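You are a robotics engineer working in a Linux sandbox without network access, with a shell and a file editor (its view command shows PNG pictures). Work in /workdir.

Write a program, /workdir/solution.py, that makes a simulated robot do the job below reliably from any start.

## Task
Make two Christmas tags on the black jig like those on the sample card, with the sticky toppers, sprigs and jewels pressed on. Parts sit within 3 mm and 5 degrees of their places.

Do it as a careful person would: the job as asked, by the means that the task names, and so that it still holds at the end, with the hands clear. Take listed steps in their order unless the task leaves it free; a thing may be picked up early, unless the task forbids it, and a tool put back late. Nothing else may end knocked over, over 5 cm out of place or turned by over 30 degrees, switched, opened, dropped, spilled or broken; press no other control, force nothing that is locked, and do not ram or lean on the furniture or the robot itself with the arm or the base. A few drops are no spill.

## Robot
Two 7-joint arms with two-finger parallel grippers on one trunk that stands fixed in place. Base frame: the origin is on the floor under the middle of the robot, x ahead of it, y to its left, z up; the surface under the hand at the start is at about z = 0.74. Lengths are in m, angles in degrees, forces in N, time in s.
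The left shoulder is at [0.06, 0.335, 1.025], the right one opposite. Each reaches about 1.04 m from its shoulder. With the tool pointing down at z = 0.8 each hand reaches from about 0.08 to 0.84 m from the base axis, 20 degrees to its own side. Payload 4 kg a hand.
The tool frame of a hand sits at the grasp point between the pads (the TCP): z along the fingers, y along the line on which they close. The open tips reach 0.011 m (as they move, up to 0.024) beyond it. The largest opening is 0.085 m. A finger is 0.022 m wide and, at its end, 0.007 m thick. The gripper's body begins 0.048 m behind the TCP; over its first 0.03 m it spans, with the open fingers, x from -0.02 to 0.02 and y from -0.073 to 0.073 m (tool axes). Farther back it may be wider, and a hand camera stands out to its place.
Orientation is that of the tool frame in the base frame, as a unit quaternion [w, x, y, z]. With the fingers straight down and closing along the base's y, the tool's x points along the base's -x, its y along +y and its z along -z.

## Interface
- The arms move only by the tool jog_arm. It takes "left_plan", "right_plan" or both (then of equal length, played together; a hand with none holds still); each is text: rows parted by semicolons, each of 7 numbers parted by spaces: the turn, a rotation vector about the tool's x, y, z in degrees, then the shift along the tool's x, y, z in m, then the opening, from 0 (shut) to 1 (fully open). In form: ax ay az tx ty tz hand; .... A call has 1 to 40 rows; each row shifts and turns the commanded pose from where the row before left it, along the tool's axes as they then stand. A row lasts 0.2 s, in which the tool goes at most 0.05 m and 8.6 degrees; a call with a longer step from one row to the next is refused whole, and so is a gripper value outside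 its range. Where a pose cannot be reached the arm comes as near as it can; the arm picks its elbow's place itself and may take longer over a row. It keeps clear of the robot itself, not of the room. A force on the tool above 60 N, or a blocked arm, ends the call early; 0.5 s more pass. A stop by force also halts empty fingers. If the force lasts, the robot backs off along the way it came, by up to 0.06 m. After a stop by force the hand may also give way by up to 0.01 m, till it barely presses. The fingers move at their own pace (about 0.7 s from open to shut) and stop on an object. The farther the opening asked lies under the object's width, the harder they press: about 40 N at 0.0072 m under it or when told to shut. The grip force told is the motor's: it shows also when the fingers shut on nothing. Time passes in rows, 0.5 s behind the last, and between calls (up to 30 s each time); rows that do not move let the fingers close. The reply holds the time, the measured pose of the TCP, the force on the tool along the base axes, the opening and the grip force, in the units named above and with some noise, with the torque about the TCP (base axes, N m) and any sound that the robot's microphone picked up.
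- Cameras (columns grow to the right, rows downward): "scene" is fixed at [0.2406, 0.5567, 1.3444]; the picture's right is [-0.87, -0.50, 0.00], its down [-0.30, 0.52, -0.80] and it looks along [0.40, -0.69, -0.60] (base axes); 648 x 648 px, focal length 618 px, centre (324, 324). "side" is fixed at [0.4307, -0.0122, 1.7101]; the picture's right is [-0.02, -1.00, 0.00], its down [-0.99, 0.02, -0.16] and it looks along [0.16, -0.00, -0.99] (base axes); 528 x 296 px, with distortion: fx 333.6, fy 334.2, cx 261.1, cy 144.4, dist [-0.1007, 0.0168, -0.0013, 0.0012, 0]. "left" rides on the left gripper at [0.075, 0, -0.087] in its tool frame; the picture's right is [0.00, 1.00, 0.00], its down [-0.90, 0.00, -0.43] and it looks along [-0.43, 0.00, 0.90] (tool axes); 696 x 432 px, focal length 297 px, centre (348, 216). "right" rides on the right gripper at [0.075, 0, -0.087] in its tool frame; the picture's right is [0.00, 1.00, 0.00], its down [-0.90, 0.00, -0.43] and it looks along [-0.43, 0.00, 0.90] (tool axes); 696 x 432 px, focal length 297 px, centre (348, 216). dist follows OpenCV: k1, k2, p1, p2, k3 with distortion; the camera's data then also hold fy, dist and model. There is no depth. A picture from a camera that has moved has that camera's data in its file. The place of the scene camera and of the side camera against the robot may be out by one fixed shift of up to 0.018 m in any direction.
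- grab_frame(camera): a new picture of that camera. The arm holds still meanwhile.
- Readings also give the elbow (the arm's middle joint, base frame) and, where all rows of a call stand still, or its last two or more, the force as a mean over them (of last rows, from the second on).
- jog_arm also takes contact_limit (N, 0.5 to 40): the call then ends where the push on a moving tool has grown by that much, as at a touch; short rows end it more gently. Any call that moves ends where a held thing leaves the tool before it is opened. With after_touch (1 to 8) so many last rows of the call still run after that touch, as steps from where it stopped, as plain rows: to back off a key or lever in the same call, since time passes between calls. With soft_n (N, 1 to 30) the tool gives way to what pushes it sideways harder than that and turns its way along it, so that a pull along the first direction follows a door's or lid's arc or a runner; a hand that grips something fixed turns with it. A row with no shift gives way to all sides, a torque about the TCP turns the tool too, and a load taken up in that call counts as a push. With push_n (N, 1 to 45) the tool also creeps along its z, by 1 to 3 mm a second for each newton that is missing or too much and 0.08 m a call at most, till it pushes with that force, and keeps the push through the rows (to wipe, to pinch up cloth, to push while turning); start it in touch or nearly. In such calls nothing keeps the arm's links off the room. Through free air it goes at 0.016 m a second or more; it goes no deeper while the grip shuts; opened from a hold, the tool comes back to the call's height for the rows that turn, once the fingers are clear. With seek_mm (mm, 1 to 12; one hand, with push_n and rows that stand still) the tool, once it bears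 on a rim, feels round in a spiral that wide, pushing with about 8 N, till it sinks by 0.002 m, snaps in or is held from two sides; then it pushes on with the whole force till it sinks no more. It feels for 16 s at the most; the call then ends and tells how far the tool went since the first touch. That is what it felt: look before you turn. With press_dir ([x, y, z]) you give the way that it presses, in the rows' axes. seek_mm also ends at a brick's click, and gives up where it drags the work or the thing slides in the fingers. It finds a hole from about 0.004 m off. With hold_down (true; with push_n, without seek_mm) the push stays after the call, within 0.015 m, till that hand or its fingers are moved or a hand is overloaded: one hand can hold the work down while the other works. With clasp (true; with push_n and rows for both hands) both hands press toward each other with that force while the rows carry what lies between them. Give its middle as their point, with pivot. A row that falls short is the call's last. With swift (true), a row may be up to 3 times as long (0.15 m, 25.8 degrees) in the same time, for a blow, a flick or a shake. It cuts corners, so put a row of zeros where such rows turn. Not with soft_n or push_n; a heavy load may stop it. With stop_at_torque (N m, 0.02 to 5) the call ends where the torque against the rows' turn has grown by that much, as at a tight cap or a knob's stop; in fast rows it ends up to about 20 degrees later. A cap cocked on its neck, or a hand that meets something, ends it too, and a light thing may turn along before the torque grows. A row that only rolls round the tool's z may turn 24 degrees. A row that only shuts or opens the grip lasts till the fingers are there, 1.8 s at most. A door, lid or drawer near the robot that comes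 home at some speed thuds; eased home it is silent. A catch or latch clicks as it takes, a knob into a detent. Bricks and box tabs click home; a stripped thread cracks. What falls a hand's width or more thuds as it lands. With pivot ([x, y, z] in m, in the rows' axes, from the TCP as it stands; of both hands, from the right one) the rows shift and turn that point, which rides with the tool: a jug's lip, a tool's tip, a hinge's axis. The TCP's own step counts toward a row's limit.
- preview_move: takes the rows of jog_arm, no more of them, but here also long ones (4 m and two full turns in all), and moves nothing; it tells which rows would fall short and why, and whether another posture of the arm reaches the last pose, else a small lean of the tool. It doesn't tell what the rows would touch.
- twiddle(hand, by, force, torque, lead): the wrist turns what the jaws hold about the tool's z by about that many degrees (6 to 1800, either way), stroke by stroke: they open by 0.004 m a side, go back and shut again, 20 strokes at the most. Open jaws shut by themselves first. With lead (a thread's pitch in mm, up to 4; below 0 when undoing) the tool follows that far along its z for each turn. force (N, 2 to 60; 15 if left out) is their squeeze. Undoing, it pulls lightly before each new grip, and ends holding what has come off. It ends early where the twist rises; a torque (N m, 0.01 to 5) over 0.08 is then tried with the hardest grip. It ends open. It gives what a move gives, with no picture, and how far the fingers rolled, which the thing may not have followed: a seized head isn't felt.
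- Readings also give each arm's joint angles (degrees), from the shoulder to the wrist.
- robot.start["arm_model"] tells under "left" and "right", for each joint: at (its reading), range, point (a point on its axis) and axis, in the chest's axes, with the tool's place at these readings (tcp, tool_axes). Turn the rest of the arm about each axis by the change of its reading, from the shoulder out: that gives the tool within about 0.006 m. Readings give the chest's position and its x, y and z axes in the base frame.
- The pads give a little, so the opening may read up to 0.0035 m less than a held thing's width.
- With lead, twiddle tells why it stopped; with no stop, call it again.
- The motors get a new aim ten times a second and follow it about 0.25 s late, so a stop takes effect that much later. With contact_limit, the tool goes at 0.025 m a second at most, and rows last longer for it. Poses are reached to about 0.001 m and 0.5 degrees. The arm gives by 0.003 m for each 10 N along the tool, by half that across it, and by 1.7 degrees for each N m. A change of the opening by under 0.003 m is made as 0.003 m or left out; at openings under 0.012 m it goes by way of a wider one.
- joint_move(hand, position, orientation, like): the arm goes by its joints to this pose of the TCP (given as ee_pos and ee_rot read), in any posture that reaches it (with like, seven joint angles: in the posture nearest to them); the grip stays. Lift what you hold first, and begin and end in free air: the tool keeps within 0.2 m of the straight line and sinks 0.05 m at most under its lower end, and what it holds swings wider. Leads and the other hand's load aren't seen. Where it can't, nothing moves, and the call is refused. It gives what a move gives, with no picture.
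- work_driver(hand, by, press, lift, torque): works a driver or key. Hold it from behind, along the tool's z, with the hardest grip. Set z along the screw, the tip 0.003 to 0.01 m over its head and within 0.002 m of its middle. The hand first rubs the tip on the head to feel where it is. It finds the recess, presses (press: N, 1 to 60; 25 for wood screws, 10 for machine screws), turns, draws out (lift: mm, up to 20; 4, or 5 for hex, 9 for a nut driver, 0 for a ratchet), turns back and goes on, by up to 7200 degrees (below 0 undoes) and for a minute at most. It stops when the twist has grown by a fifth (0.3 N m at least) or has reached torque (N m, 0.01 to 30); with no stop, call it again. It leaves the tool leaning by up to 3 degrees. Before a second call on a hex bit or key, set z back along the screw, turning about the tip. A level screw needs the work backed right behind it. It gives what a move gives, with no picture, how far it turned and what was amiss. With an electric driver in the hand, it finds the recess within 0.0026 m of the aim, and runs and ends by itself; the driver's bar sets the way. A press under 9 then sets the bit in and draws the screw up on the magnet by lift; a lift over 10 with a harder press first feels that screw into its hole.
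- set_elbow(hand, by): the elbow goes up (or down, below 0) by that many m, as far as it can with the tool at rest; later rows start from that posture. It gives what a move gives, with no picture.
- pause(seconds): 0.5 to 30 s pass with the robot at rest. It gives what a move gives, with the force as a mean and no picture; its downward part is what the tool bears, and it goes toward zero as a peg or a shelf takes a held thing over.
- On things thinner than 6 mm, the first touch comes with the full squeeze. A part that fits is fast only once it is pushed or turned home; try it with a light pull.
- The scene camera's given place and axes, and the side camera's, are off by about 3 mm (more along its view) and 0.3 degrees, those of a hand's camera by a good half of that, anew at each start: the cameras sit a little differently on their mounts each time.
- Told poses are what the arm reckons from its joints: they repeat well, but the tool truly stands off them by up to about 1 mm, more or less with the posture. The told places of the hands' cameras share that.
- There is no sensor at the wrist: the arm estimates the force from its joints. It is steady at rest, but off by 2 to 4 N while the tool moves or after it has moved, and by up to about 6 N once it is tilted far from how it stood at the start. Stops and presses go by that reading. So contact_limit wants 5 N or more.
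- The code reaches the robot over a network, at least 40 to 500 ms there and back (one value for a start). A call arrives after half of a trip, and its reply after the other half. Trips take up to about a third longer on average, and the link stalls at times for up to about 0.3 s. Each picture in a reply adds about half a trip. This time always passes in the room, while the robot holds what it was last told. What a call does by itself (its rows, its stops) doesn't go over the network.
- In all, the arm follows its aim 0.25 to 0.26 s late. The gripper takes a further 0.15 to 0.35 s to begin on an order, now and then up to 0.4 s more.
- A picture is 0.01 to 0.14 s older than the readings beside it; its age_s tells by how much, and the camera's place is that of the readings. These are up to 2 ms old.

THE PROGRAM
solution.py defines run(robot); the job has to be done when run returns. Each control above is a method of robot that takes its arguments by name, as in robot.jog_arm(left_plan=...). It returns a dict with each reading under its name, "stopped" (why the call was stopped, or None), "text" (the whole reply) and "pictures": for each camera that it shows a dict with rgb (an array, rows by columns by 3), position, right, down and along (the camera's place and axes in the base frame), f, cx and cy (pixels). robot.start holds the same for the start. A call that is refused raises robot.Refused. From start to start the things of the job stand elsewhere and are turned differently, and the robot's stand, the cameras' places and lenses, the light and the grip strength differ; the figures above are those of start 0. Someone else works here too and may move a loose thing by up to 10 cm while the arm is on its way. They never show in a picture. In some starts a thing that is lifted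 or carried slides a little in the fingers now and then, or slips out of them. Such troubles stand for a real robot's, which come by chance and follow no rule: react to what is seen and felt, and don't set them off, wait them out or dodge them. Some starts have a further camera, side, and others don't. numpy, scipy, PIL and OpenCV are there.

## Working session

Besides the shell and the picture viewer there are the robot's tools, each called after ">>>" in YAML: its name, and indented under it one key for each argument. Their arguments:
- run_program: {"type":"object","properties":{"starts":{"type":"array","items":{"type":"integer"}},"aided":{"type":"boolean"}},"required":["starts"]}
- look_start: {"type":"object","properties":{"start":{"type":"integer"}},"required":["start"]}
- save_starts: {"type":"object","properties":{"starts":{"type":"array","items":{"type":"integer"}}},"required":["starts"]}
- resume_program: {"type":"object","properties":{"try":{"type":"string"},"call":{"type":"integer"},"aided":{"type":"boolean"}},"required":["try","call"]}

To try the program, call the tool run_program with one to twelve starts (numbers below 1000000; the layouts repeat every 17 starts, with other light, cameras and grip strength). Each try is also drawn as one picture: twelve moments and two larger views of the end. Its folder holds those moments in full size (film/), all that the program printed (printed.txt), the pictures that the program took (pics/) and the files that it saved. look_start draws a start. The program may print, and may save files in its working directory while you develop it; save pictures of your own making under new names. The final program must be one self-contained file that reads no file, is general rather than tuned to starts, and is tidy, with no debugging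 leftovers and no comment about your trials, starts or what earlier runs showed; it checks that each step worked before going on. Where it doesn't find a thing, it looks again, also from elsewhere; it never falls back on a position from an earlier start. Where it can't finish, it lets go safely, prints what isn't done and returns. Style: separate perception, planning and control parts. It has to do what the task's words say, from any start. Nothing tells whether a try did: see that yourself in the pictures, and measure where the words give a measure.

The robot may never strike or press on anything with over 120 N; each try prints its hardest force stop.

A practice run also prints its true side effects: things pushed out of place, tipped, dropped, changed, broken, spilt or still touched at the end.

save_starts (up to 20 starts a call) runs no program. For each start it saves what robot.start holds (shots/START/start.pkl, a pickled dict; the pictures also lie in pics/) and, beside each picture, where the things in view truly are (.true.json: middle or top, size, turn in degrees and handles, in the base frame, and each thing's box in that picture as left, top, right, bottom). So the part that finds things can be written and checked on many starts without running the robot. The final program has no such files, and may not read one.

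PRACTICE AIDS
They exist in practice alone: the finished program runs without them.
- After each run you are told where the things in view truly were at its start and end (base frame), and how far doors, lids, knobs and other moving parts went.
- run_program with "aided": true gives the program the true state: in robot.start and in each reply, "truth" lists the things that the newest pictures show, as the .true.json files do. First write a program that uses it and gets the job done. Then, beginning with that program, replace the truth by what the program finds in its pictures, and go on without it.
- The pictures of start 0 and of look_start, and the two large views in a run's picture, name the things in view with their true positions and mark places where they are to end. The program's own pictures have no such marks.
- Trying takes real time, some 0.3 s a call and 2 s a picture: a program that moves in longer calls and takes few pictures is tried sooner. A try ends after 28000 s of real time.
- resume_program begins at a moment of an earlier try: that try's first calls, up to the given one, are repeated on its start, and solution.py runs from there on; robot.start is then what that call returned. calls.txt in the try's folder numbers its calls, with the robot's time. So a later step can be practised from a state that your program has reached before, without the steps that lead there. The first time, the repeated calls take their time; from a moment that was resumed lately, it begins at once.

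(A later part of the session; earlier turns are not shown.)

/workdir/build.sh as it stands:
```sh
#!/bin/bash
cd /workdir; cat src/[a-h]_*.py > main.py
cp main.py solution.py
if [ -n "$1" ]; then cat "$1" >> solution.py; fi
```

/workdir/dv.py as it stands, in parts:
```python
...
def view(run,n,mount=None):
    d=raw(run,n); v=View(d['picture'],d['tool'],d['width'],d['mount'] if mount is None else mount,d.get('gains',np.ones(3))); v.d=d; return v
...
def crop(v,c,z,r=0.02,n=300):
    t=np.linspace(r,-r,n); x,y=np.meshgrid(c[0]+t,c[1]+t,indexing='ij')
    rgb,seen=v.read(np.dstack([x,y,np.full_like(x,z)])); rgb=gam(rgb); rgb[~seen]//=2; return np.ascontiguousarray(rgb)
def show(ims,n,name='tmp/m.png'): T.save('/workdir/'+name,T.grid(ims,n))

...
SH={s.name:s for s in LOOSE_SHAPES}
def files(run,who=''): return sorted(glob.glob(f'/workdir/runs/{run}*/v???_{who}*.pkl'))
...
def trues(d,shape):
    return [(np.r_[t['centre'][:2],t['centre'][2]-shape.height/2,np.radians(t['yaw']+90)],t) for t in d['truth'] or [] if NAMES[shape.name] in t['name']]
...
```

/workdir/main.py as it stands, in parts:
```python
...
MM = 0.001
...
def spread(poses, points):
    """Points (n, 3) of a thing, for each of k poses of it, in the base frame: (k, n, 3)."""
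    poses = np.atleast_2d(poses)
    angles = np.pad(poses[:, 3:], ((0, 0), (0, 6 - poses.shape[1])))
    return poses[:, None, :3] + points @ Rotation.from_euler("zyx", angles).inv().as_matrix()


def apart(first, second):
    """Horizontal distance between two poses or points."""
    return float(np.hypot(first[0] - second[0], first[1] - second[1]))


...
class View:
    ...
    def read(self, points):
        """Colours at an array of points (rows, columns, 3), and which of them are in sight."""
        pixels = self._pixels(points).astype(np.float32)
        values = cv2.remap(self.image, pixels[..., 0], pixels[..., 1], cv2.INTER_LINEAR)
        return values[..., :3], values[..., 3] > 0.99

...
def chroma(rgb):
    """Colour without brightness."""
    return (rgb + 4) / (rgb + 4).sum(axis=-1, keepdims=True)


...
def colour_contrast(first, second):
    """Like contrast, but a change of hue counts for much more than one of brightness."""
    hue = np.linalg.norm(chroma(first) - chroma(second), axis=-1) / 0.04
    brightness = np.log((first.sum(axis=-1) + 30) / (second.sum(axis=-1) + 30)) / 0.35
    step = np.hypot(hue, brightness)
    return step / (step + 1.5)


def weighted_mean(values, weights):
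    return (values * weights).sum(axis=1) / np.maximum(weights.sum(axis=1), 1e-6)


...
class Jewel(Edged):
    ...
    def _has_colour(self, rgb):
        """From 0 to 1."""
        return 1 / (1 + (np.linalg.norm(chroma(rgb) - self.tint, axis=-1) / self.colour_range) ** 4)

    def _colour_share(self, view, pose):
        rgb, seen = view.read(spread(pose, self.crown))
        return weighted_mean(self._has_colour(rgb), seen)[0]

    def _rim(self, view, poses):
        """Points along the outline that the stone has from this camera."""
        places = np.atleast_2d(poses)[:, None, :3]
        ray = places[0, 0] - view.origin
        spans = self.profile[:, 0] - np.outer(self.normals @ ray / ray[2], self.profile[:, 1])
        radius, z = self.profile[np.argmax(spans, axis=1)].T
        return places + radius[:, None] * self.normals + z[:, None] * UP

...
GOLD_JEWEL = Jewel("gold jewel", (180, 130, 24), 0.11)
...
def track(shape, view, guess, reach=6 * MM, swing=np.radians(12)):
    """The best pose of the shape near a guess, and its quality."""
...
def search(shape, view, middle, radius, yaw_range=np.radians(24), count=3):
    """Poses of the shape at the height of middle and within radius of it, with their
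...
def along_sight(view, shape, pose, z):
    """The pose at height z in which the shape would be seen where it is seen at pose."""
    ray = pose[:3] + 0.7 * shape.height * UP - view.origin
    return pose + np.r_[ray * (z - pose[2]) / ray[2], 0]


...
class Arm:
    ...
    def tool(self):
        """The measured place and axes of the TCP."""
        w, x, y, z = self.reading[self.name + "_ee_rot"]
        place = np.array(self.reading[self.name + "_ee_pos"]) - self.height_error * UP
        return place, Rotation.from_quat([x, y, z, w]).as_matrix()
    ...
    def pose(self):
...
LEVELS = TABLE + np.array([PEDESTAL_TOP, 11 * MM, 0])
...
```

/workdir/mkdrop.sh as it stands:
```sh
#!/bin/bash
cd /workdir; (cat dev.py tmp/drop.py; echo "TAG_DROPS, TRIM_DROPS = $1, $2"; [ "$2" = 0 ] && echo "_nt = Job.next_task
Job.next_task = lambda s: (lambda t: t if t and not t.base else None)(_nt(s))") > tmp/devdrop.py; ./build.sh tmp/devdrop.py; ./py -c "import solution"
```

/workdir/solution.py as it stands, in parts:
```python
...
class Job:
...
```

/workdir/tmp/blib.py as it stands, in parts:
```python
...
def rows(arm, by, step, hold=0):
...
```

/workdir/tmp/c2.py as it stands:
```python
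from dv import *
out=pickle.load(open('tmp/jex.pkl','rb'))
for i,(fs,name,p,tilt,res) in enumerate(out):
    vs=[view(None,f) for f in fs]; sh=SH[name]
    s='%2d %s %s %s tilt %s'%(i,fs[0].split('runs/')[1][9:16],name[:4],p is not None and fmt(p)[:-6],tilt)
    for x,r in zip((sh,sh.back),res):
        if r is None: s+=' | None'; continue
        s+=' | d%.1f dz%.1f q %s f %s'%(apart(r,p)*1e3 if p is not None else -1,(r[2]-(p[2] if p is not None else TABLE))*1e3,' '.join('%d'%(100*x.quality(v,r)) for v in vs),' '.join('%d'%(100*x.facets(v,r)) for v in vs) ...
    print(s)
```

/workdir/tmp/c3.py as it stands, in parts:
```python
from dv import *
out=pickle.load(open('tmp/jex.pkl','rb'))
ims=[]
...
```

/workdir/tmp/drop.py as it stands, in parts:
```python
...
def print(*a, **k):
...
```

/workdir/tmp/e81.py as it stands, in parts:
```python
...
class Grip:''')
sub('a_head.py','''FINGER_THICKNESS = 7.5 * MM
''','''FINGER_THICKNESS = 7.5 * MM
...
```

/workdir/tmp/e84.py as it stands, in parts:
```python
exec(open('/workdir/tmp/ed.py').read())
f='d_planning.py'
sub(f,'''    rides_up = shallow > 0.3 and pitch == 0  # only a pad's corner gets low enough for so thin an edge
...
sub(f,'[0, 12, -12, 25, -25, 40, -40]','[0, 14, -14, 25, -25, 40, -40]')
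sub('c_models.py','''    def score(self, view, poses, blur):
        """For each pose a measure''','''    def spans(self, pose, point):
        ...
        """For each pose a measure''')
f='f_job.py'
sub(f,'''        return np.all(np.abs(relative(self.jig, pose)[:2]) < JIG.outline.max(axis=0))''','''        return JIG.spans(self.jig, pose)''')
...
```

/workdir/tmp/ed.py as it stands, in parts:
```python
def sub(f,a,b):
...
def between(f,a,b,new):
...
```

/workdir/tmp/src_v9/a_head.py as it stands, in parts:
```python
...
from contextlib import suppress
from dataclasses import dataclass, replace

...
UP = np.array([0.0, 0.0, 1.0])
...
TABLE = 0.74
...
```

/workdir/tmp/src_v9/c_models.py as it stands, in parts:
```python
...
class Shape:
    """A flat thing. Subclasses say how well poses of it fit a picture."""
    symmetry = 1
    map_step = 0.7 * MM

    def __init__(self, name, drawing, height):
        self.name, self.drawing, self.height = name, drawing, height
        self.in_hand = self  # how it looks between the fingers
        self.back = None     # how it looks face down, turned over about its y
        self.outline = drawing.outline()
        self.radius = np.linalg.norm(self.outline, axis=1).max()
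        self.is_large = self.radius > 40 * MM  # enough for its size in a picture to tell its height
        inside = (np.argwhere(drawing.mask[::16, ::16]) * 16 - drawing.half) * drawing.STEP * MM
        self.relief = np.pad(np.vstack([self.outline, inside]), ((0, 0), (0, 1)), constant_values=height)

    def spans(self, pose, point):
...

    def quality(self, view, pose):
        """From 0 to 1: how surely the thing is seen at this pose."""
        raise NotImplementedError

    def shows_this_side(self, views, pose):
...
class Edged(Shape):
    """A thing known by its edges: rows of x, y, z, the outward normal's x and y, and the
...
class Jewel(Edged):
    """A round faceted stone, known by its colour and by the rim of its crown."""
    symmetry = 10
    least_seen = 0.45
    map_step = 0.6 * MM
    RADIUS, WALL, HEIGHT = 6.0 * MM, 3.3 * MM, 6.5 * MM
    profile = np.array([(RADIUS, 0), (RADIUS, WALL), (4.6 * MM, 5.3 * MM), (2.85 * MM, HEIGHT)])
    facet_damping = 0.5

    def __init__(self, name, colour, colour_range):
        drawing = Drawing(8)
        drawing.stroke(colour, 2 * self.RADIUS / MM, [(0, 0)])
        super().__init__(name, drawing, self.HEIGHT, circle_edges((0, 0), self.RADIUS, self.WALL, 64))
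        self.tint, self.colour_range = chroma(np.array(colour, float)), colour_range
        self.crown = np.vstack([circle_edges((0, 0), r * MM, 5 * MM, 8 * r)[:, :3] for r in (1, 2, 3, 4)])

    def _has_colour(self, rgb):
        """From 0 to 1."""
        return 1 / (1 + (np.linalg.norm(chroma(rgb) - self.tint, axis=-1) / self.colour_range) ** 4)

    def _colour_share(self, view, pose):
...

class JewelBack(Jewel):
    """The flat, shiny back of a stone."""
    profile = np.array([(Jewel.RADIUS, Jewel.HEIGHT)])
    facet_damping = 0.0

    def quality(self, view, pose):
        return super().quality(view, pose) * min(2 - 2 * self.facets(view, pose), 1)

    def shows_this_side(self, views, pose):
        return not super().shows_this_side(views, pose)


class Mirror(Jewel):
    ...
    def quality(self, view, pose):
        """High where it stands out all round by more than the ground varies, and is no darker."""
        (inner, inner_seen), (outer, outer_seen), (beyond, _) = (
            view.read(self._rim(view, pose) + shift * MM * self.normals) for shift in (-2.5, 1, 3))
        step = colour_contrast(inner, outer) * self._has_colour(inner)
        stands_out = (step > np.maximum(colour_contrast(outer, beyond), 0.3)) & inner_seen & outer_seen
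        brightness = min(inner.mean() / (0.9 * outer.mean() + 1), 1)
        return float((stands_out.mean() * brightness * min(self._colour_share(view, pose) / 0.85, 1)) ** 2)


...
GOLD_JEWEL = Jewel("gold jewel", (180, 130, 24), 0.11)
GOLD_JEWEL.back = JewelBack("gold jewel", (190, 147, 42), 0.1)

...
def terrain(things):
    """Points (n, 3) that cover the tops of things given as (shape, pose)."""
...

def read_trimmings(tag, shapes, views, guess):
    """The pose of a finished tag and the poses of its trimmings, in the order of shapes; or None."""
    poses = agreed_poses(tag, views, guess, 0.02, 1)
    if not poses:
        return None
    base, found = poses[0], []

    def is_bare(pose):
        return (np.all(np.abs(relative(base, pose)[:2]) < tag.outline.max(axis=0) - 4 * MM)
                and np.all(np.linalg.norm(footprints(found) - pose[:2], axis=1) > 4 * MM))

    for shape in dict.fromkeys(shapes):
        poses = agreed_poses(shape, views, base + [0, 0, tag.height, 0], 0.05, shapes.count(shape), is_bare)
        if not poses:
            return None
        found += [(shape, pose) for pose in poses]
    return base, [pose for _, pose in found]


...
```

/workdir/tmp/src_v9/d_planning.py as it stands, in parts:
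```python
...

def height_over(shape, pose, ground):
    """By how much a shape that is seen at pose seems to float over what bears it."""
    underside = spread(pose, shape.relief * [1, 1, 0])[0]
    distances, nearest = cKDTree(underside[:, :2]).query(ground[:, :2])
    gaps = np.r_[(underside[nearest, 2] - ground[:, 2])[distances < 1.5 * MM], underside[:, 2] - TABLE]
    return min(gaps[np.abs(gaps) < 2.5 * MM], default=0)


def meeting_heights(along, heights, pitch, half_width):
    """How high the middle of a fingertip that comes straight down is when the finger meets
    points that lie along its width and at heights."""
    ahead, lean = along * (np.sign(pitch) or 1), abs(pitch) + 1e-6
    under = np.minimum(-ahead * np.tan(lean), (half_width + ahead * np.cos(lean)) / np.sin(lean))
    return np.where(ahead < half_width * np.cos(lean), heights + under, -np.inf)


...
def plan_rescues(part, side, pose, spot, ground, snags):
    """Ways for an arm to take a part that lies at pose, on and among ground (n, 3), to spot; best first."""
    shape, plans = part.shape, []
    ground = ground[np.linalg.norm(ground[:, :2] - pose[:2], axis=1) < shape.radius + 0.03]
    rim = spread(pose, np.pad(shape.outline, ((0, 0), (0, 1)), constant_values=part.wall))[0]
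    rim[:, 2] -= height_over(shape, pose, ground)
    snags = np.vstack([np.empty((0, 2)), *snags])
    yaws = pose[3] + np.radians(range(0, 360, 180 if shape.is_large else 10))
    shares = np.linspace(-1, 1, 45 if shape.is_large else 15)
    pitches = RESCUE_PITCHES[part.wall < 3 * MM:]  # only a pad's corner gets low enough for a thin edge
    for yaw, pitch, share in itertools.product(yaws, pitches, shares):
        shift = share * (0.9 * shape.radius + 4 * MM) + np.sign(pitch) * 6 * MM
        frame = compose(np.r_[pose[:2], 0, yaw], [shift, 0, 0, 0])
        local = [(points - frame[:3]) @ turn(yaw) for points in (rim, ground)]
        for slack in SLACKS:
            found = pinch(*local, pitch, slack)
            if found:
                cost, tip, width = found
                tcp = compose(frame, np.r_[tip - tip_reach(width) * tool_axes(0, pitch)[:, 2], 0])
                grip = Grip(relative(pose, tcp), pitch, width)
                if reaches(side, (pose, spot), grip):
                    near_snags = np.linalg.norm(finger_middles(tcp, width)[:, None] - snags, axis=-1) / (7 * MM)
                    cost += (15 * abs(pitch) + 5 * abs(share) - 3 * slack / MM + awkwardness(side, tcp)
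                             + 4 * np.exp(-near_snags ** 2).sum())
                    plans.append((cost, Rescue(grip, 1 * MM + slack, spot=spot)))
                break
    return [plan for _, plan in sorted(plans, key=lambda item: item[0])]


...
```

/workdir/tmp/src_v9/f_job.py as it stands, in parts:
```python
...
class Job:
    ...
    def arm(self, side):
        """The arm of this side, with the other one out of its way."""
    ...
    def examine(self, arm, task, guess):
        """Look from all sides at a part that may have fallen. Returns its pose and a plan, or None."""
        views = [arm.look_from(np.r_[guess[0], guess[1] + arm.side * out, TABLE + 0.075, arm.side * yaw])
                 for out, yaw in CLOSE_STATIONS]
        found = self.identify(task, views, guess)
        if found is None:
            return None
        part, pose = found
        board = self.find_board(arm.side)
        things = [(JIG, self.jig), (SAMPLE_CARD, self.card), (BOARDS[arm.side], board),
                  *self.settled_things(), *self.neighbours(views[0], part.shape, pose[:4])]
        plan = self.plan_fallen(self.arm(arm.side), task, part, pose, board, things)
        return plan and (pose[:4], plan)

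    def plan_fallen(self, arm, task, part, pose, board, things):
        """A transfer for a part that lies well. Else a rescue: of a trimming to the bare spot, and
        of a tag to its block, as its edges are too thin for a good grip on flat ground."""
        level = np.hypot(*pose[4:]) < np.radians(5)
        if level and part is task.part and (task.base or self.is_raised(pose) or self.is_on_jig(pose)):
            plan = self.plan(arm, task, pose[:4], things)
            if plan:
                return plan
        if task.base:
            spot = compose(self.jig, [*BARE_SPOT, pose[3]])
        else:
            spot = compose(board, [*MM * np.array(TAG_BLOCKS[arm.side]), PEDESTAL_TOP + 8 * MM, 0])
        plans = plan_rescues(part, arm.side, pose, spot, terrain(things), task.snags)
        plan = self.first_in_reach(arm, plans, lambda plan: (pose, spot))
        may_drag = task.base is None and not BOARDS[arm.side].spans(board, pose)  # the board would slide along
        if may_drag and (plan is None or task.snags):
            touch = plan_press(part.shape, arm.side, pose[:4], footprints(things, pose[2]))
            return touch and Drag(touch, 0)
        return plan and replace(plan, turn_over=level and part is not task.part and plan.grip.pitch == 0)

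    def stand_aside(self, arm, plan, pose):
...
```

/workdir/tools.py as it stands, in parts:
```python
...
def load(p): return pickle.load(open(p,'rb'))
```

View /workdir/tmp/m.png

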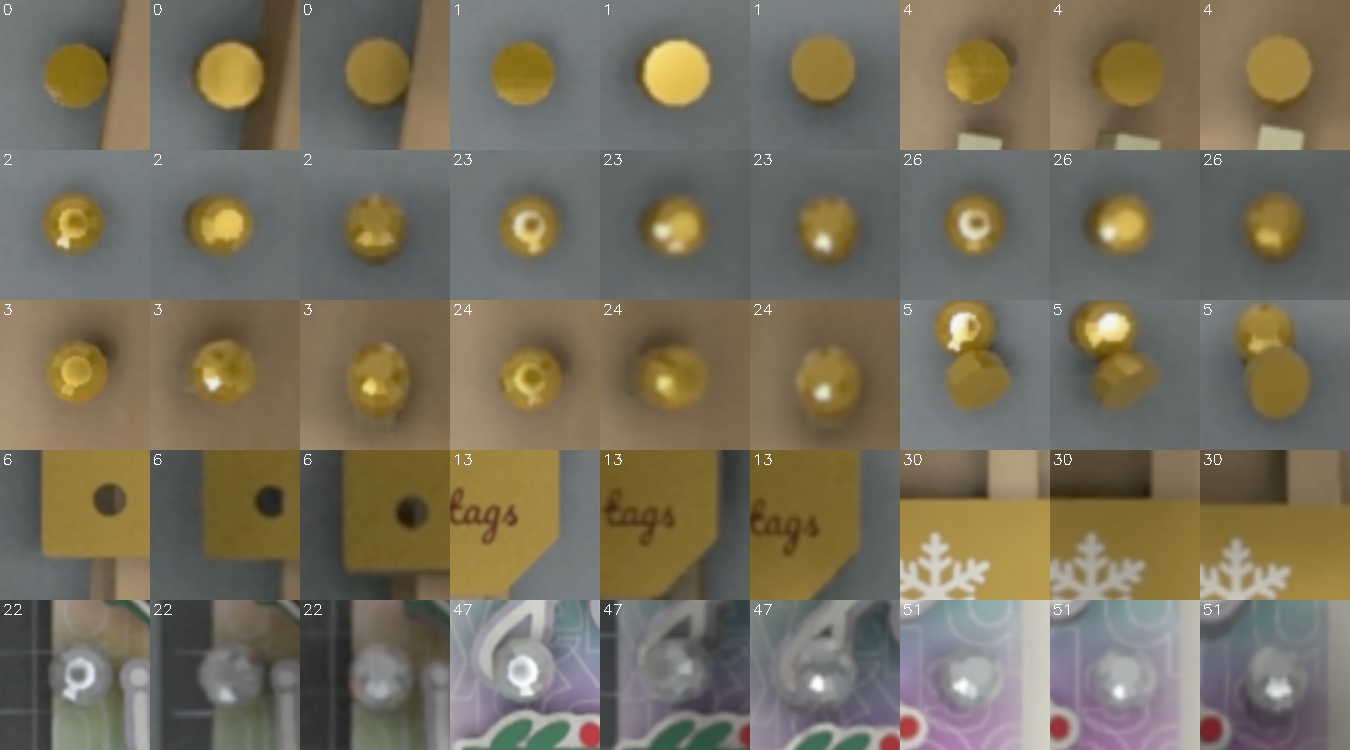

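```bash
cd /workdir && cat > tmp/c4.py <<'EOF'
from dv import *
import collections, multiprocessing as mp
def ends(s,view,pose,a=-2,b=2.2):
    rim=s._rim(view,pose)
    (inner,i_s),(outer,o_s)=(view.read(rim+k*MM*s.normals) for k in (a,b))
    seen=i_s&o_s
    hi,ho=s._has_colour(inner),s._has_colour(outer)
    e=(hi>2*ho)&(hi>.25)
    return float(weighted_mean(e,seen)[0]*min(seen.mean()/s.least_seen,1))
def one(f):
    v=view(None,f); d=v.d; who=d['who']; out=[]
    if not d['truth']: return out
    sh=GOLD_JEWEL
    T_=trues(d,sh)
    for p,t in T_:
        if np.linalg.norm(v.origin-p[:3])>(.33 if who=='sightings' else .22): continue
        s=sh if t['tilt']<30 else sh.back
        rgb,seen=v.read(spread(p,s.crown))
        if seen.mean()<.9: continue
        r,q=track(s,v,p,reach=2*MM)
        ground='table' if p[2]<.7415 else 'card' if p[2]<.746 else 'ped' if .761<p[2]<.763 else 'tag' if .757<p[2]<.759 else 'other'
        out.append(('T',who,ground,s is sh,q,ends(s,v,r),s._colour_share(v,r),f))
    if who in('sightings',):
        for s in (sh,sh.back):
            for z in LEVELS:
                for r,q in search(s,v,np.r_[v.tool[0][:2],z,0],.2,0,8):
                    if all(apart(along_sight(v,s,r,p[2]),p)>.008 for p,_ in T_): out.append(('F',who,'',s is sh,q,ends(s,v,r),s._colour_share(v,r),f,r))
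    return out
if __name__=='__main__':
    fs=[f for run in ('070_start27','070_start30','054_start17','054_start18','054_start19','054_start20','054_start21','054_start22') for f in files(run) if 'fixture' not in f and 'calib' not in f]
    with mp.Pool(2) as P: out=sum(P.map(one,fs),[])
    pickle.dump(out,open('tmp/c4.pkl','wb'))
    G=collections.defaultdict(list)
    for o in out: G[o[:4]].append(o[4:7])
    for k in sorted(G):
        a=np.array(G[k]); 
        if len(a)<5: continue
        pc=[5,25,50] if k[0]=='T' else [90,99,100]
        print(k,len(a),'q',np.percentile(a[:,0],pc).round(2),'ends',np.percentile(a[:,1],pc).round(2),'col',np.percentile(a[:,2],pc).round(2))
EOF
ls runs | grep 054; time ./py tmp/c4.py
```

```text
054_start17
054_start18
054_start19
054_start20
054_start21
054_start22
054_start23
054_start26
Still running in the background as job /tmp/bash_jobs.1000/c44a594b87fb (pid 15239).
```

```bash
cd /workdir; cat /tmp/bash_jobs.1000/c44a594b87fb/rc /tmp/bash_jobs.1000/c44a594b87fb/stdout /tmp/bash_jobs.1000/c44a594b87fb/stderr 2>/dev/null; ps aux | grep c4.py | head -4
```

```text
0
054_start17
054_start18
054_start19
054_start20
054_start21
054_start22
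054_start23
054_start26
('F', 'sightings', '', False) 2169 q [0.67 0.85 0.91] ends [0.92 1.   1.  ] col [0.99 1.   1.  ]
('F', 'sightings', '', True) 2082 q [0.67 1.   1.  ] ends [0.95 1.   1.  ] col [0.83 0.97 0.99]
('T', 'approach', 'ped', True) 102 q [0.53 0.7  0.8 ] ends [0.94 0.99 1.  ] col [0.56 0.68 0.73]
('T', 'approach', 'tag', True) 11 q [0.52 0.57 0.62] ends [0.92 0.96 1.  ] col [0.48 0.64 0.65]
('T', 'examine', 'card', False) 9 q [0.17 0.25 0.36] ends [0.53 0.72 0.8 ] col [0.71 0.83 0.97]
('T', 'examine', 'ped', True) 30 q [0.54 0.72 0.88] ends [0.96 1.   1.  ] col [0.62 0.72 0.79]
('T', 'examine', 'table', False) 6 q [0.89 0.91 0.99] ends [0.88 1.   1.  ] col [0.84 0.87 0.95]
('T', 'examine', 'table', True) 44 q [0.31 0.39 0.44] ends [0.55 0.64 0.7 ] col [0.38 0.52 0.62]
('T', 'examine', 'tag', True) 27 q [0.66 0.78 0.92] ends [0.9 1.  1. ] col [0.54 0.73 0.77]
('T', 'place_views', 'ped', True) 37 q [0.89 0.91 0.98] ends [1. 1. 1.] col [0.63 0.7  0.79]
('T', 'place_views', 'table', True) 85 q [0.34 0.39 0.44] ends [0.56 0.61 0.69] col [0.39 0.59 0.66]
('T', 'place_views', 'tag', False) 10 q [1. 1. 1.] ends [0.94 0.97 0.99] col [0.94 1.   1.  ]
('T', 'place_views', 'tag', True) 356 q [0.64 0.84 0.92] ends [0.86 1.   1.  ] col [0.37 0.71 0.78]
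('T', 'press_on', 'tag', False) 6 q [1. 1. 1.] ends [0.89 0.92 1.  ] col [1. 1. 1.]
('T', 'press_on', 'tag', True) 125 q [0.67 0.78 0.88] ends [0.89 1.   1.  ] col [0.39 0.62 0.75]
('T', 'read_sample', 'ped', True) 19 q [0.64 0.74 0.92] ends [0.96 1.   1.  ] col [0.6  0.71 0.76]
('T', 'sight_in_hand', 'other', True) 19 q [0.31 0.59 0.65] ends [0.44 0.49 0.52] col [0.37 0.48 0.52]
('T', 'sight_in_hand', 'ped', True) 28 q [0.73 0.87 0.94] ends [1. 1. 1.] col [0.6  0.66 0.72]
('T', 'sight_in_hand', 'table', True) 6 q [0.27 0.42 0.43] ends [0.52 0.8  0.86] col [0.34 0.64 0.67]
('T', 'sight_in_hand', 'tag', True) 72 q [0.44 0.64 0.73] ends [0.47 0.76 1.  ] col [0.41 0.53 0.74]
('T', 'sightings', 'card', False) 6 q [0.25 0.28 0.37] ends [0.46 0.53 0.7 ] col [0.76 0.78 0.88]
('T', 'sightings', 'ped', True) 109 q [0.58 0.81 0.94] ends [0.88 1.   1.  ] col [0.47 0.73 0.78]
('T', 'sightings', 'table', True) 38 q [0.2  0.37 0.44] ends [0.52 0.57 0.62] col [0.2  0.49 0.55]
('T', 'sightings', 'tag', True) 47 q [0.61 0.82 0.91] ends [0.89 0.96 1.  ] col [0.31 0.63 0.73]
('T', 'stays_behind', 'other', True) 9 q [0.59 0.83 0.88] ends [0.69 1.   1.  ] col [0.56 0.71 0.73]
('T', 'stays_behind', 'ped', True) 8 q [0.55 0.6  0.67] ends [0.87 1.   1.  ] col [0.54 0.55 0.61]
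('T', 'stays_behind', 'tag', False) 13 q [0.98 1.   1.  ] ends [0.81 0.91 0.94] col [0.91 1.   1.  ]
('T', 'stays_behind', 'tag', True) 369 q [0.52 0.69 0.83] ends [0.49 0.98 1.  ] col [0.39 0.56 0.75]

real	16m13.524s
user	28m49.239s
sys	2m44.426s
agent    15276  0.0  0.0   4320  2660 ?        S    07:40   0:00 grep c4.py
```

```bash
cd /workdir && cat > tmp/c5.py <<'EOF'
from dv import *
import collections
def feats(s,view,pose,a=-2,b=2.2):
    rim=s._rim(view,pose)
    (inner,i_s),(outer,o_s)=(view.read(rim+k*MM*s.normals) for k in (a,b))
    seen=i_s&o_s
    di,do=(np.linalg.norm(chroma(c)-s.tint,axis=-1) for c in (inner,outer))
    f=min(seen.mean()/s.least_seen,1)
    return [weighted_mean(do>di+.04,seen)[0]*f, weighted_mean(s._has_colour(outer)>.5,seen)[0], s._colour_share(view,pose)]
if __name__=='__main__':
  out=pickle.load(open('tmp/jex.pkl','rb'))
  for i,(fs,name,p,tilt,res) in enumerate(out):
    if 'silver' in name or i in (7,8,9,10,14,15,16,17,18,19,29,31,32,33,34,35,36,40,41,42,43,44,45): continue
    vs=[view(None,f) for f in fs]; sh=SH[name]
    s='%2d tilt %3s d%3.0f'%(i,tilt,apart(res[0],p)*1e3)
    for x,r in zip((sh,sh.back),res):
        F=np.array([feats(x,v,r) for v in vs]).T*100
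        s+=' | '+' ; '.join(' '.join('%3d'%k for k in row) for row in F)
    print(s)
  # the false sightings
  o=[k for k in pickle.load(open('tmp/c4.pkl','rb')) if k[0]=='F' and k[4]>.38]
  print(len(o)); rng=np.random.default_rng(0); ims=[]
  o=[o[i] for i in rng.permutation(len(o))[:260]]; rows=[]
  for k in o:
    v=view(None,k[7]); s=GOLD_JEWEL if k[3] else GOLD_JEWEL.back; F=feats(s,v,k[8])
    q=F[0]**2*min(F[2]/.45,1)*np.interp(F[1],[.15,.4],[1,0])
    c=crop(v,k[8],k[8][2]+.004,.016,64); cv2.putText(c,'%d'%(100*q),(0,10),0,.35,(255,255,255)); cv2.putText(c,'%d'%(100*k[4]),(0,62),0,.35,(0,255,255)); rows.append((q,c))
  rows.sort(key=lambda r:-r[0]); show([c for _,c in rows],20)
EOF
time ./py tmp/c5.py
```

```text
 0 tilt 180 d  1 | 100 100 100 ;   0   0   0 ;  99  88  80 | 100  98 100 ;   0  26   0 ;  83  99  98
 1 tilt 180 d  0 | 100 100 100 ;   0   0   0 ;  99  79  90 | 100 100 100 ;   0   0   0 ;  86  91  98
 2 tilt   0 d  0 | 100 100 100 ;   0   0   0 ;  86  83  85 | 100 100 100 ;   0   0   0 ;  90  98  97
 3 tilt   0 d  1 | 100  90 100 ;   0   0   0 ;  94  83  83 |  96  90 100 ;   0   0   0 ;  98  82  95
 4 tilt 180 d  1 | 100 100 100 ;   0   0   0 ;  99  99  83 | 100 100 100 ;   0   0   0 ;  94  99  98
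 5 tilt 128 d  0 |  90  93  78 ;  12   6  20 ;  85  72  88 |  90  87  87 ;  12  10  20 ;  98  89  99
 6 tilt   0 d436 |  64  64  62 ;  34  35  37 ;  80  81  90 |  62  62  62 ;  42  42  50 ;  99  99  99
11 tilt   0 d  1 |  82  85  76 ;  17  15  21 ;  85  81  82 |  82  84  79 ;  17  17  20 ;  93  96  86
12 tilt   0 d  0 |  82  95  76 ;  17  14  21 ;  85  82  76 |  85  79  89 ;  17  21  17 ;  96  86  99
13 tilt   0 d368 |  40  37  37 ;  57  62  62 ;  74  83  87 |  40  42  42 ;  59  62  64 ;  95  99  99
20 tilt   0 d449 |  56  60  57 ;  39  37  40 ;  80  88  87 |  57  65  64 ;  45  40  43 ;  99  99  99
21 tilt   0 d437 |  60  70  62 ;  37  34  35 ;  84  85  89 |  60  65  68 ;  43  40  46 ;  99  99  99
23 tilt   0 d  2 | 100 100 100 ;   0   0   0 ;  47  58  64 | 100 100 100 ;   0   0   0 ;  68  75  77
24 tilt   0 d  1 | 100 100 100 ;   0   0   0 ;  83  83  69 | 100 100 100 ;   0   0   0 ;  93  95  81
25 tilt   0 d  1 | 100 100 100 ;   0   0   0 ;  37  60  68 | 100 100 100 ;   0   0   0 ;  55  77  78
26 tilt   0 d  1 | 100 100 100 ;   0   0   0 ;  40  63  86 | 100 100 100 ;   0   0   0 ;  58  80  99
27 tilt   0 d369 |  42  35  39 ;  51  64  59 ;  66  75  80 |  40  39  39 ;  59  64  60 ;  92  97  98
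28 tilt   0 d438 |  62  70  64 ;  32  29  32 ;  72  72  84 |  62  67  64 ;  42  39  42 ;  98  99  99
30 tilt   0 d399 |  59  54  65 ;  37  45  34 ;  72  85  80 |  57  56  60 ;  42  45  42 ;  98  99  99
37 tilt   0 d  1 | 100 100 100 ;   0   0   0 ;  32  52  65 | 100 100 100 ;   0   0   0 ;  50  68  77
38 tilt   0 d  1 | 100 100 100 ;   0   0   0 ;  51  50  56 | 100 100 100 ;   0   0   0 ;  66  76  99
39 tilt   0 d368 |  42  37  39 ;  53  62  60 ;  67  75  85 |  40  43  39 ;  59  60  60 ;  93  98  98
46 tilt   0 d437 |  64  70  64 ;  32  29  31 ;  70  79  81 |  62  67  67 ;  39  42  42 ;  97  99  99
2334
real	0m4.859s
user	0m4.763s
sys	0m0.189s
```

View /workdir/tmp/m.png

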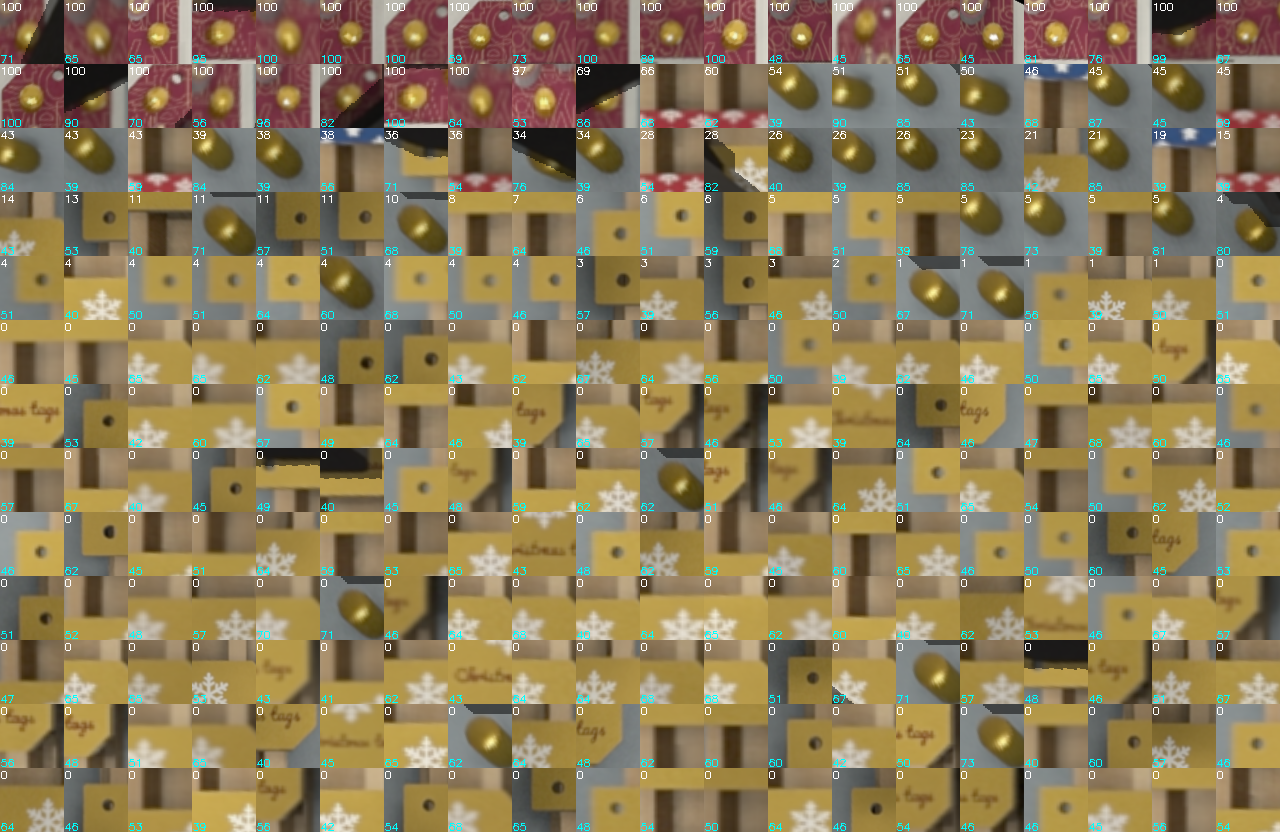

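```bash
cd /workdir && cat > tmp/e1.py <<'EOF'
exec(open('/workdir/tmp/ed.py').read())
sub('c_models.py','''    symmetry = 1
    map_step = 0.7 * MM
''','''    symmetry = 1
    map_step = 0.7 * MM
    height_doubt = 2.5 * MM  # of a pose from close views
''')
sub('c_models.py','''        self.relief = np.pad(np.vstack([self.outline, inside]), ((0, 0), (0, 1)), constant_values=height)
''','''        self.foot = np.pad(np.vstack([self.outline, inside]), ((0, 0), (0, 1)))
        self.relief = self.foot + height * UP
''')
sub('c_models.py','''    map_step = 0.6 * MM
    RADIUS, WALL''','''    map_step = 0.6 * MM
    height_doubt = 6.5 * MM
    RADIUS, WALL''')
sub('c_models.py','''        self.tint, self.colour_range = chroma(np.array(colour, float)), colour_range
''','''        self.tint, self.colour_range = chroma(np.array(colour, float)), colour_range
        self.foot = np.zeros((1, 3))
''')
sub('c_models.py','''    def _has_colour(self, rgb):
        """From 0 to 1."""
        return 1 / (1 + (np.linalg.norm(chroma(rgb) - self.tint, axis=-1) / self.colour_range) ** 4)
''','''    def _off_colour(self, rgb):
        return np.linalg.norm(chroma(rgb) - self.tint, axis=-1)

    def _has_colour(self, rgb):
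        """From 0 to 1."""
        return 1 / (1 + (self._off_colour(rgb) / self.colour_range) ** 4)
''')
sub('c_models.py','''    def quality(self, view, pose):
        return super().quality(view, pose) * min(self._colour_share(view, pose) / 0.5, 1)

''','''    def _beside_rim(self, view, pose, *shifts):
        """Colours at these distances (mm) outside the rim, and which directions are in sight."""
        rgb, seen = view.read(self._rim(view, pose) + MM * np.array(shifts)[:, None, None] * self.normals)
        return rgb[:, None], seen[:2].all(axis=0)[None]

    def quality(self, view, pose):
        """High where it has the stone's colour, and that colour ends all round."""
        (inner, outer), seen = self._beside_rim(view, pose, -2, 2.2)
        ends = weighted_mean(self._off_colour(outer) > self._off_colour(inner) + 0.04, seen)[0]
        runs_on = weighted_mean(self._has_colour(outer) > 0.5, seen)[0]
        return float((ends * min(seen.mean() / self.least_seen, 1)) ** 2 * np.interp(runs_on, [0.2, 0.45], [1, 0])
                     * min(self._colour_share(view, pose) / 0.45, 1))

''')
sub('c_models.py','''class JewelBack(Jewel):''','''class HeldJewel(Jewel):
    """A coloured stone between the fingers, where only a sharp rim tells its place."""

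    def quality(self, view, pose):
        return Edged.quality(self, view, pose) * min(self._colour_share(view, pose) / 0.5, 1)


class JewelBack(Jewel):''')
sub('c_models.py','''        (inner, inner_seen), (outer, outer_seen), (beyond, _) = (
            view.read(self._rim(view, pose) + shift * MM * self.normals) for shift in (-2.5, 1, 3))
        step = colour_contrast(inner, outer) * self._has_colour(inner)
        stands_out = (step > np.maximum(colour_contrast(outer, beyond), 0.3)) & inner_seen & outer_seen
''','''        (inner, outer, beyond), seen = self._beside_rim(view, pose, -2.5, 1, 3)
        step = colour_contrast(inner, outer) * self._has_colour(inner)
        stands_out = (step > np.maximum(colour_contrast(outer, beyond), 0.3)) & seen
''')
sub('c_models.py','''GOLD_JEWEL.back =''','''GOLD_JEWEL.in_hand = HeldJewel("gold jewel", (180, 130, 24), 0.11)
GOLD_JEWEL.back =''')
sub('c_models.py','''def read_trimmings(''','''def grounded(shape, pose, ground):
    """The pose at the height at which ground (n, 3), or else the table, bears a shape that is seen at pose."""
    foot = spread(pose, shape.foot)[0]
    distances, nearest = cKDTree(foot[:, :2]).query(ground[:, :2])
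    gaps = np.r_[(foot[nearest, 2] - ground[:, 2])[distances < 1.5 * MM], foot[:, 2] - TABLE]
    return pose - np.eye(len(pose))[2] * min(gaps[np.abs(gaps) < shape.height_doubt], default=0)


def read_trimmings(''')
between('d_planning.py','def height_over(','def meeting_heights(','')
sub('d_planning.py','''    rim[:, 2] -= height_over(shape, pose, ground)
''','')
sub('f_job.py','''        plan = self.plan_fallen(self.arm(arm.side), task, part, pose, board, things)
''','''        pose = grounded(part.shape, pose, terrain(things))
        plan = self.plan_fallen(self.arm(arm.side), task, part, pose, board, things)
''')
sub('f_job.py','''        return plan and replace(plan, turn_over=level and part is not task.part and plan.grip.pitch == 0)
''','''        if plan and level and part is not task.part:
            plan.turn_over = plan.grip.pitch == 0 and np.hypot(*plan.grip.pose[:2]) < part.shape.radius / 2 + 2 * MM
        return plan
''')
sub('a_head.py','from dataclasses import dataclass, replace','from dataclasses import dataclass')
EOF
./py tmp/e1.py && grep -n "replace(" src/*.py; ./build.sh && ./py tmp/c2.py | sed -n '1,7p;12,14p;23,28p;38,39p;48p;52p'
```

```text
 0 27/v147 gold (652.0 -56.0 739.8  tilt 180 | d0.8 dz3.8 q 100 100 100 f 14 70 63 | d0.6 dz-2.7 q 100 71 100 f 13 24 12
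 1 27/v156 gold (425.0 73.0 739.8  tilt 180 | d0.2 dz1.7 q 100 100 100 f 10 7 6 | d0.6 dz-2.7 q 100 100 100 f 10 8 8
 2 27/v165 gold (432.0 75.0 739.8  tilt 0 | d0.0 dz-2.4 q 100 100 100 f 94 94 91 | d0.2 dz-4.6 q 9 11 13 f 95 94 93
 3 27/v170 gold (761.0 -106.0 761.8 tilt 0 | d1.2 dz-0.6 q 100 82 100 f 91 91 89 | d0.9 dz-5.5 q 16 6 9 f 91 96 95
 4 27/v185 gold (723.0 -98.0 753.8 tilt 180 | d1.0 dz2.1 q 100 100 100 f 49 9 4 | d0.8 dz-3.1 q 94 100 100 f 52 17 5
 5 27/v194 gold (423.0 73.0 741.8 tilt 128 | d0.4 dz-0.4 q 82 87 60 f 70 82 18 | d0.5 dz-5.9 q 62 25 75 f 61 83 4
 6 27/v205 gold (432.0 75.0 739.8  tilt 0 | d435.6 dz18.4 q 17 14 11 f 4 8 17 | d435.8 dz11.8 q 4 4 0 f 4 13 10
11 27/v250 gold (432.0 75.0 739.8  tilt 0 | d0.9 dz0.5 q 68 73 54 f 91 90 96 | d0.3 dz-4.0 q 11 7 3 f 91 94 97
12 27/v255 gold (432.0 75.0 739.8  tilt 0 | d0.4 dz-2.0 q 68 90 54 f 95 94 95 | d9.0 dz-4.8 q 41 29 79 f 72 74 5
13 27/v259 gold (534.0 38.0 757.8 tilt 0 | d368.4 dz-0.7 q 0 0 0 f 85 87 80 | d367.7 dz-6.1 q 0 0 0 f 85 72 78
22 27/v333 silv (589.0 142.0 757.8 tilt 0 | d1.0 dz0.5 q 73 90 82 f 97 85 85 | d1.0 dz-2.6 q 3 26 20 f 97 85 88
23 30/v119 gold (627.0 -188.0 739.8  tilt 0 | d1.5 dz-3.1 q 100 100 100 f 97 92 93 | d1.1 dz-4.5 q 5 9 7 f 97 95 96
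24 30/v124 gold (745.0 -241.0 761.8 tilt 0 | d1.2 dz0.4 q 100 100 100 f 94 79 90 | d1.4 dz-5.0 q 9 12 7 f 95 93 96
25 30/v139 gold (627.0 -188.0 739.8  tilt 0 | d1.3 dz-2.7 q 82 100 100 f 97 91 90 | d1.2 dz-5.0 q 4 12 8 f 97 93 95
26 30/v144 gold (667.0 -185.0 739.8  tilt 0 | d0.7 dz-2.7 q 89 100 100 f 97 90 87 | d0.5 dz-4.4 q 4 12 10 f 97 93 94
27 30/v153 gold (635.0 -112.0 757.8 tilt 0 | d368.5 dz-0.2 q 0 0 0 f 88 90 85 | d367.9 dz-5.6 q 0 0 0 f 88 82 83
37 30/v216 gold (627.0 -188.0 739.8  tilt 0 | d1.4 dz-3.1 q 71 100 100 f 97 93 94 | d0.7 dz-3.4 q 4 7 6 f 97 96 96
38 30/v219 gold (667.0 -185.0 739.8  tilt 0 | d1.4 dz5.8 q 100 100 100 f 97 91 66 | d0.2 dz-4.4 q 5 8 14 f 97 95 92
47 30/v297 silv (650.0 -18.0 762.8 tilt 0 | d22.9 dz-7.0 q 51 49 39 f 85 84 81 | d0.8 dz-1.8 q 5 13 3 f 94 88 95
51 30/v314 silv (650.0 -18.0 762.8 tilt 0 | d163.1 dz-17.5 q 76 100 79 f 80 83 89 | d178.0 dz-20.5 q 17 21 19 f 81 80 81
```

```bash
cd /workdir && cat tmp/drop.py
```

```text
# ---- drop test ----
_rng = np.random.default_rng(int(_time.time() * 1e3) % 2**31)
_lay0, _plan0 = Job.lay, Arm._plan
def _plan1(self, path):
    plan = _plan0(self, path); k = getattr(self, 'drop_at', None)
    if k is None: return plan
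    rows = plan[self.name + '_plan'].split(';')[:k + 4]
    rows = [r if i < k else ' '.join(r.split()[:6] + ['%.4f' % ((self.held_width + .004) / MAX_OPENING)]) for i, r in enumerate(rows)]
    return {self.name + '_plan': ';'.join(rows)}
Arm._plan = _plan1
def _lay1(self, arm, task, plan):
    if getattr(task, 'dropped', 0) >= (TRIM_DROPS if task.base else TAG_DROPS): return _lay0(self, arm, task, plan)
    task.dropped = getattr(task, 'dropped', 0) + 1; task.failures = 0
    above = compose(self.target(task), plan.grip.pose) + [0, 0, 11 * MM, 0]
    path = arm._path(arm.route(above, plan.grip.pitch, CARRY_HEIGHT + plan.grip.depth + plan.grip.pose[2]), .02)
    arm.drop_at = k = int(_rng.integers(0, max(len(path) - 4, 1)))
    p0 = arm.pose
    arm.reading = self.robot.jog_arm(**arm._plan(path)); arm.drop_at = None; arm.aim = arm.tool; arm.opening = arm.held_width + .004
    r = self.robot.pause(seconds=1); self.robot.grab_frame(camera=arm.name); a = _STATE['truth']; self.robot.grab_frame(camera='scene'); _STATE['truth'] = a + _STATE['truth']
    taken = [t.pose for t in self.tasks if t.pose is not None and t.part.shape is task.part.shape]
    c = [t for t in _STATE['truth'] if _NAMES[task.part.shape.name] in t['name'] and all(apart(t['centre'], p) > .004 for p in taken)]
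    c = min(c, key=lambda t: apart(t['centre'], arm.pose) + (.2 if abs(t['foot_top_z'][0] - .762) < .0006 and t['tilt'] < 2 and apart(t['centre'], p0) > .02 else 0)) if c else None
    print('DROP', task.part.shape.name, '%d/%d' % (k, len(path)), c and 'd %.0f z %d tilt %d' % (apart(c['centre'], arm.pose) * 1e3, c['foot_top_z'][0] * 1e3, c['tilt']))
    print('   lies', c and c['centre'], 'hand', _f(arm.pose))
    raise Trouble('dropped')
Job.lay = _lay1
_pr0 = print
def print(*a, **k):
    if str(a[0]).endswith(': dropped') or str(a[0]).startswith('Not done'): return
    if ': ' in str(a[0]) and not str(a[0]).startswith(' '): a = (str(a[0]).split(' on the ')[0].split(':')[0][:6] + ':' + str(a[0]).split(': ', 1)[1][:34],)
    if not str(a[0]).startswith('board'): _pr0(*a, **k)

TRIES = 7
Task.done = property(lambda t: t.laid)
def final_check(job): print('RESULT', ', '.join('%s %d%s' % (t.part.shape.name[:6], t.failures, '' if t.laid else ' LOST') for t in job.tasks))
```

```bash
cd /workdir && ./mkdrop.sh 0 2 && cat >> solution.py <<'EOF'
_prep = Job.prepare
def _prep2(self):
    _prep(self); self.tasks = [t for t in self.tasks if t.part.step != 3]
Job.prepare = _prep2
EOF
./py -c "import solution"
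```

```text
(no output)
```

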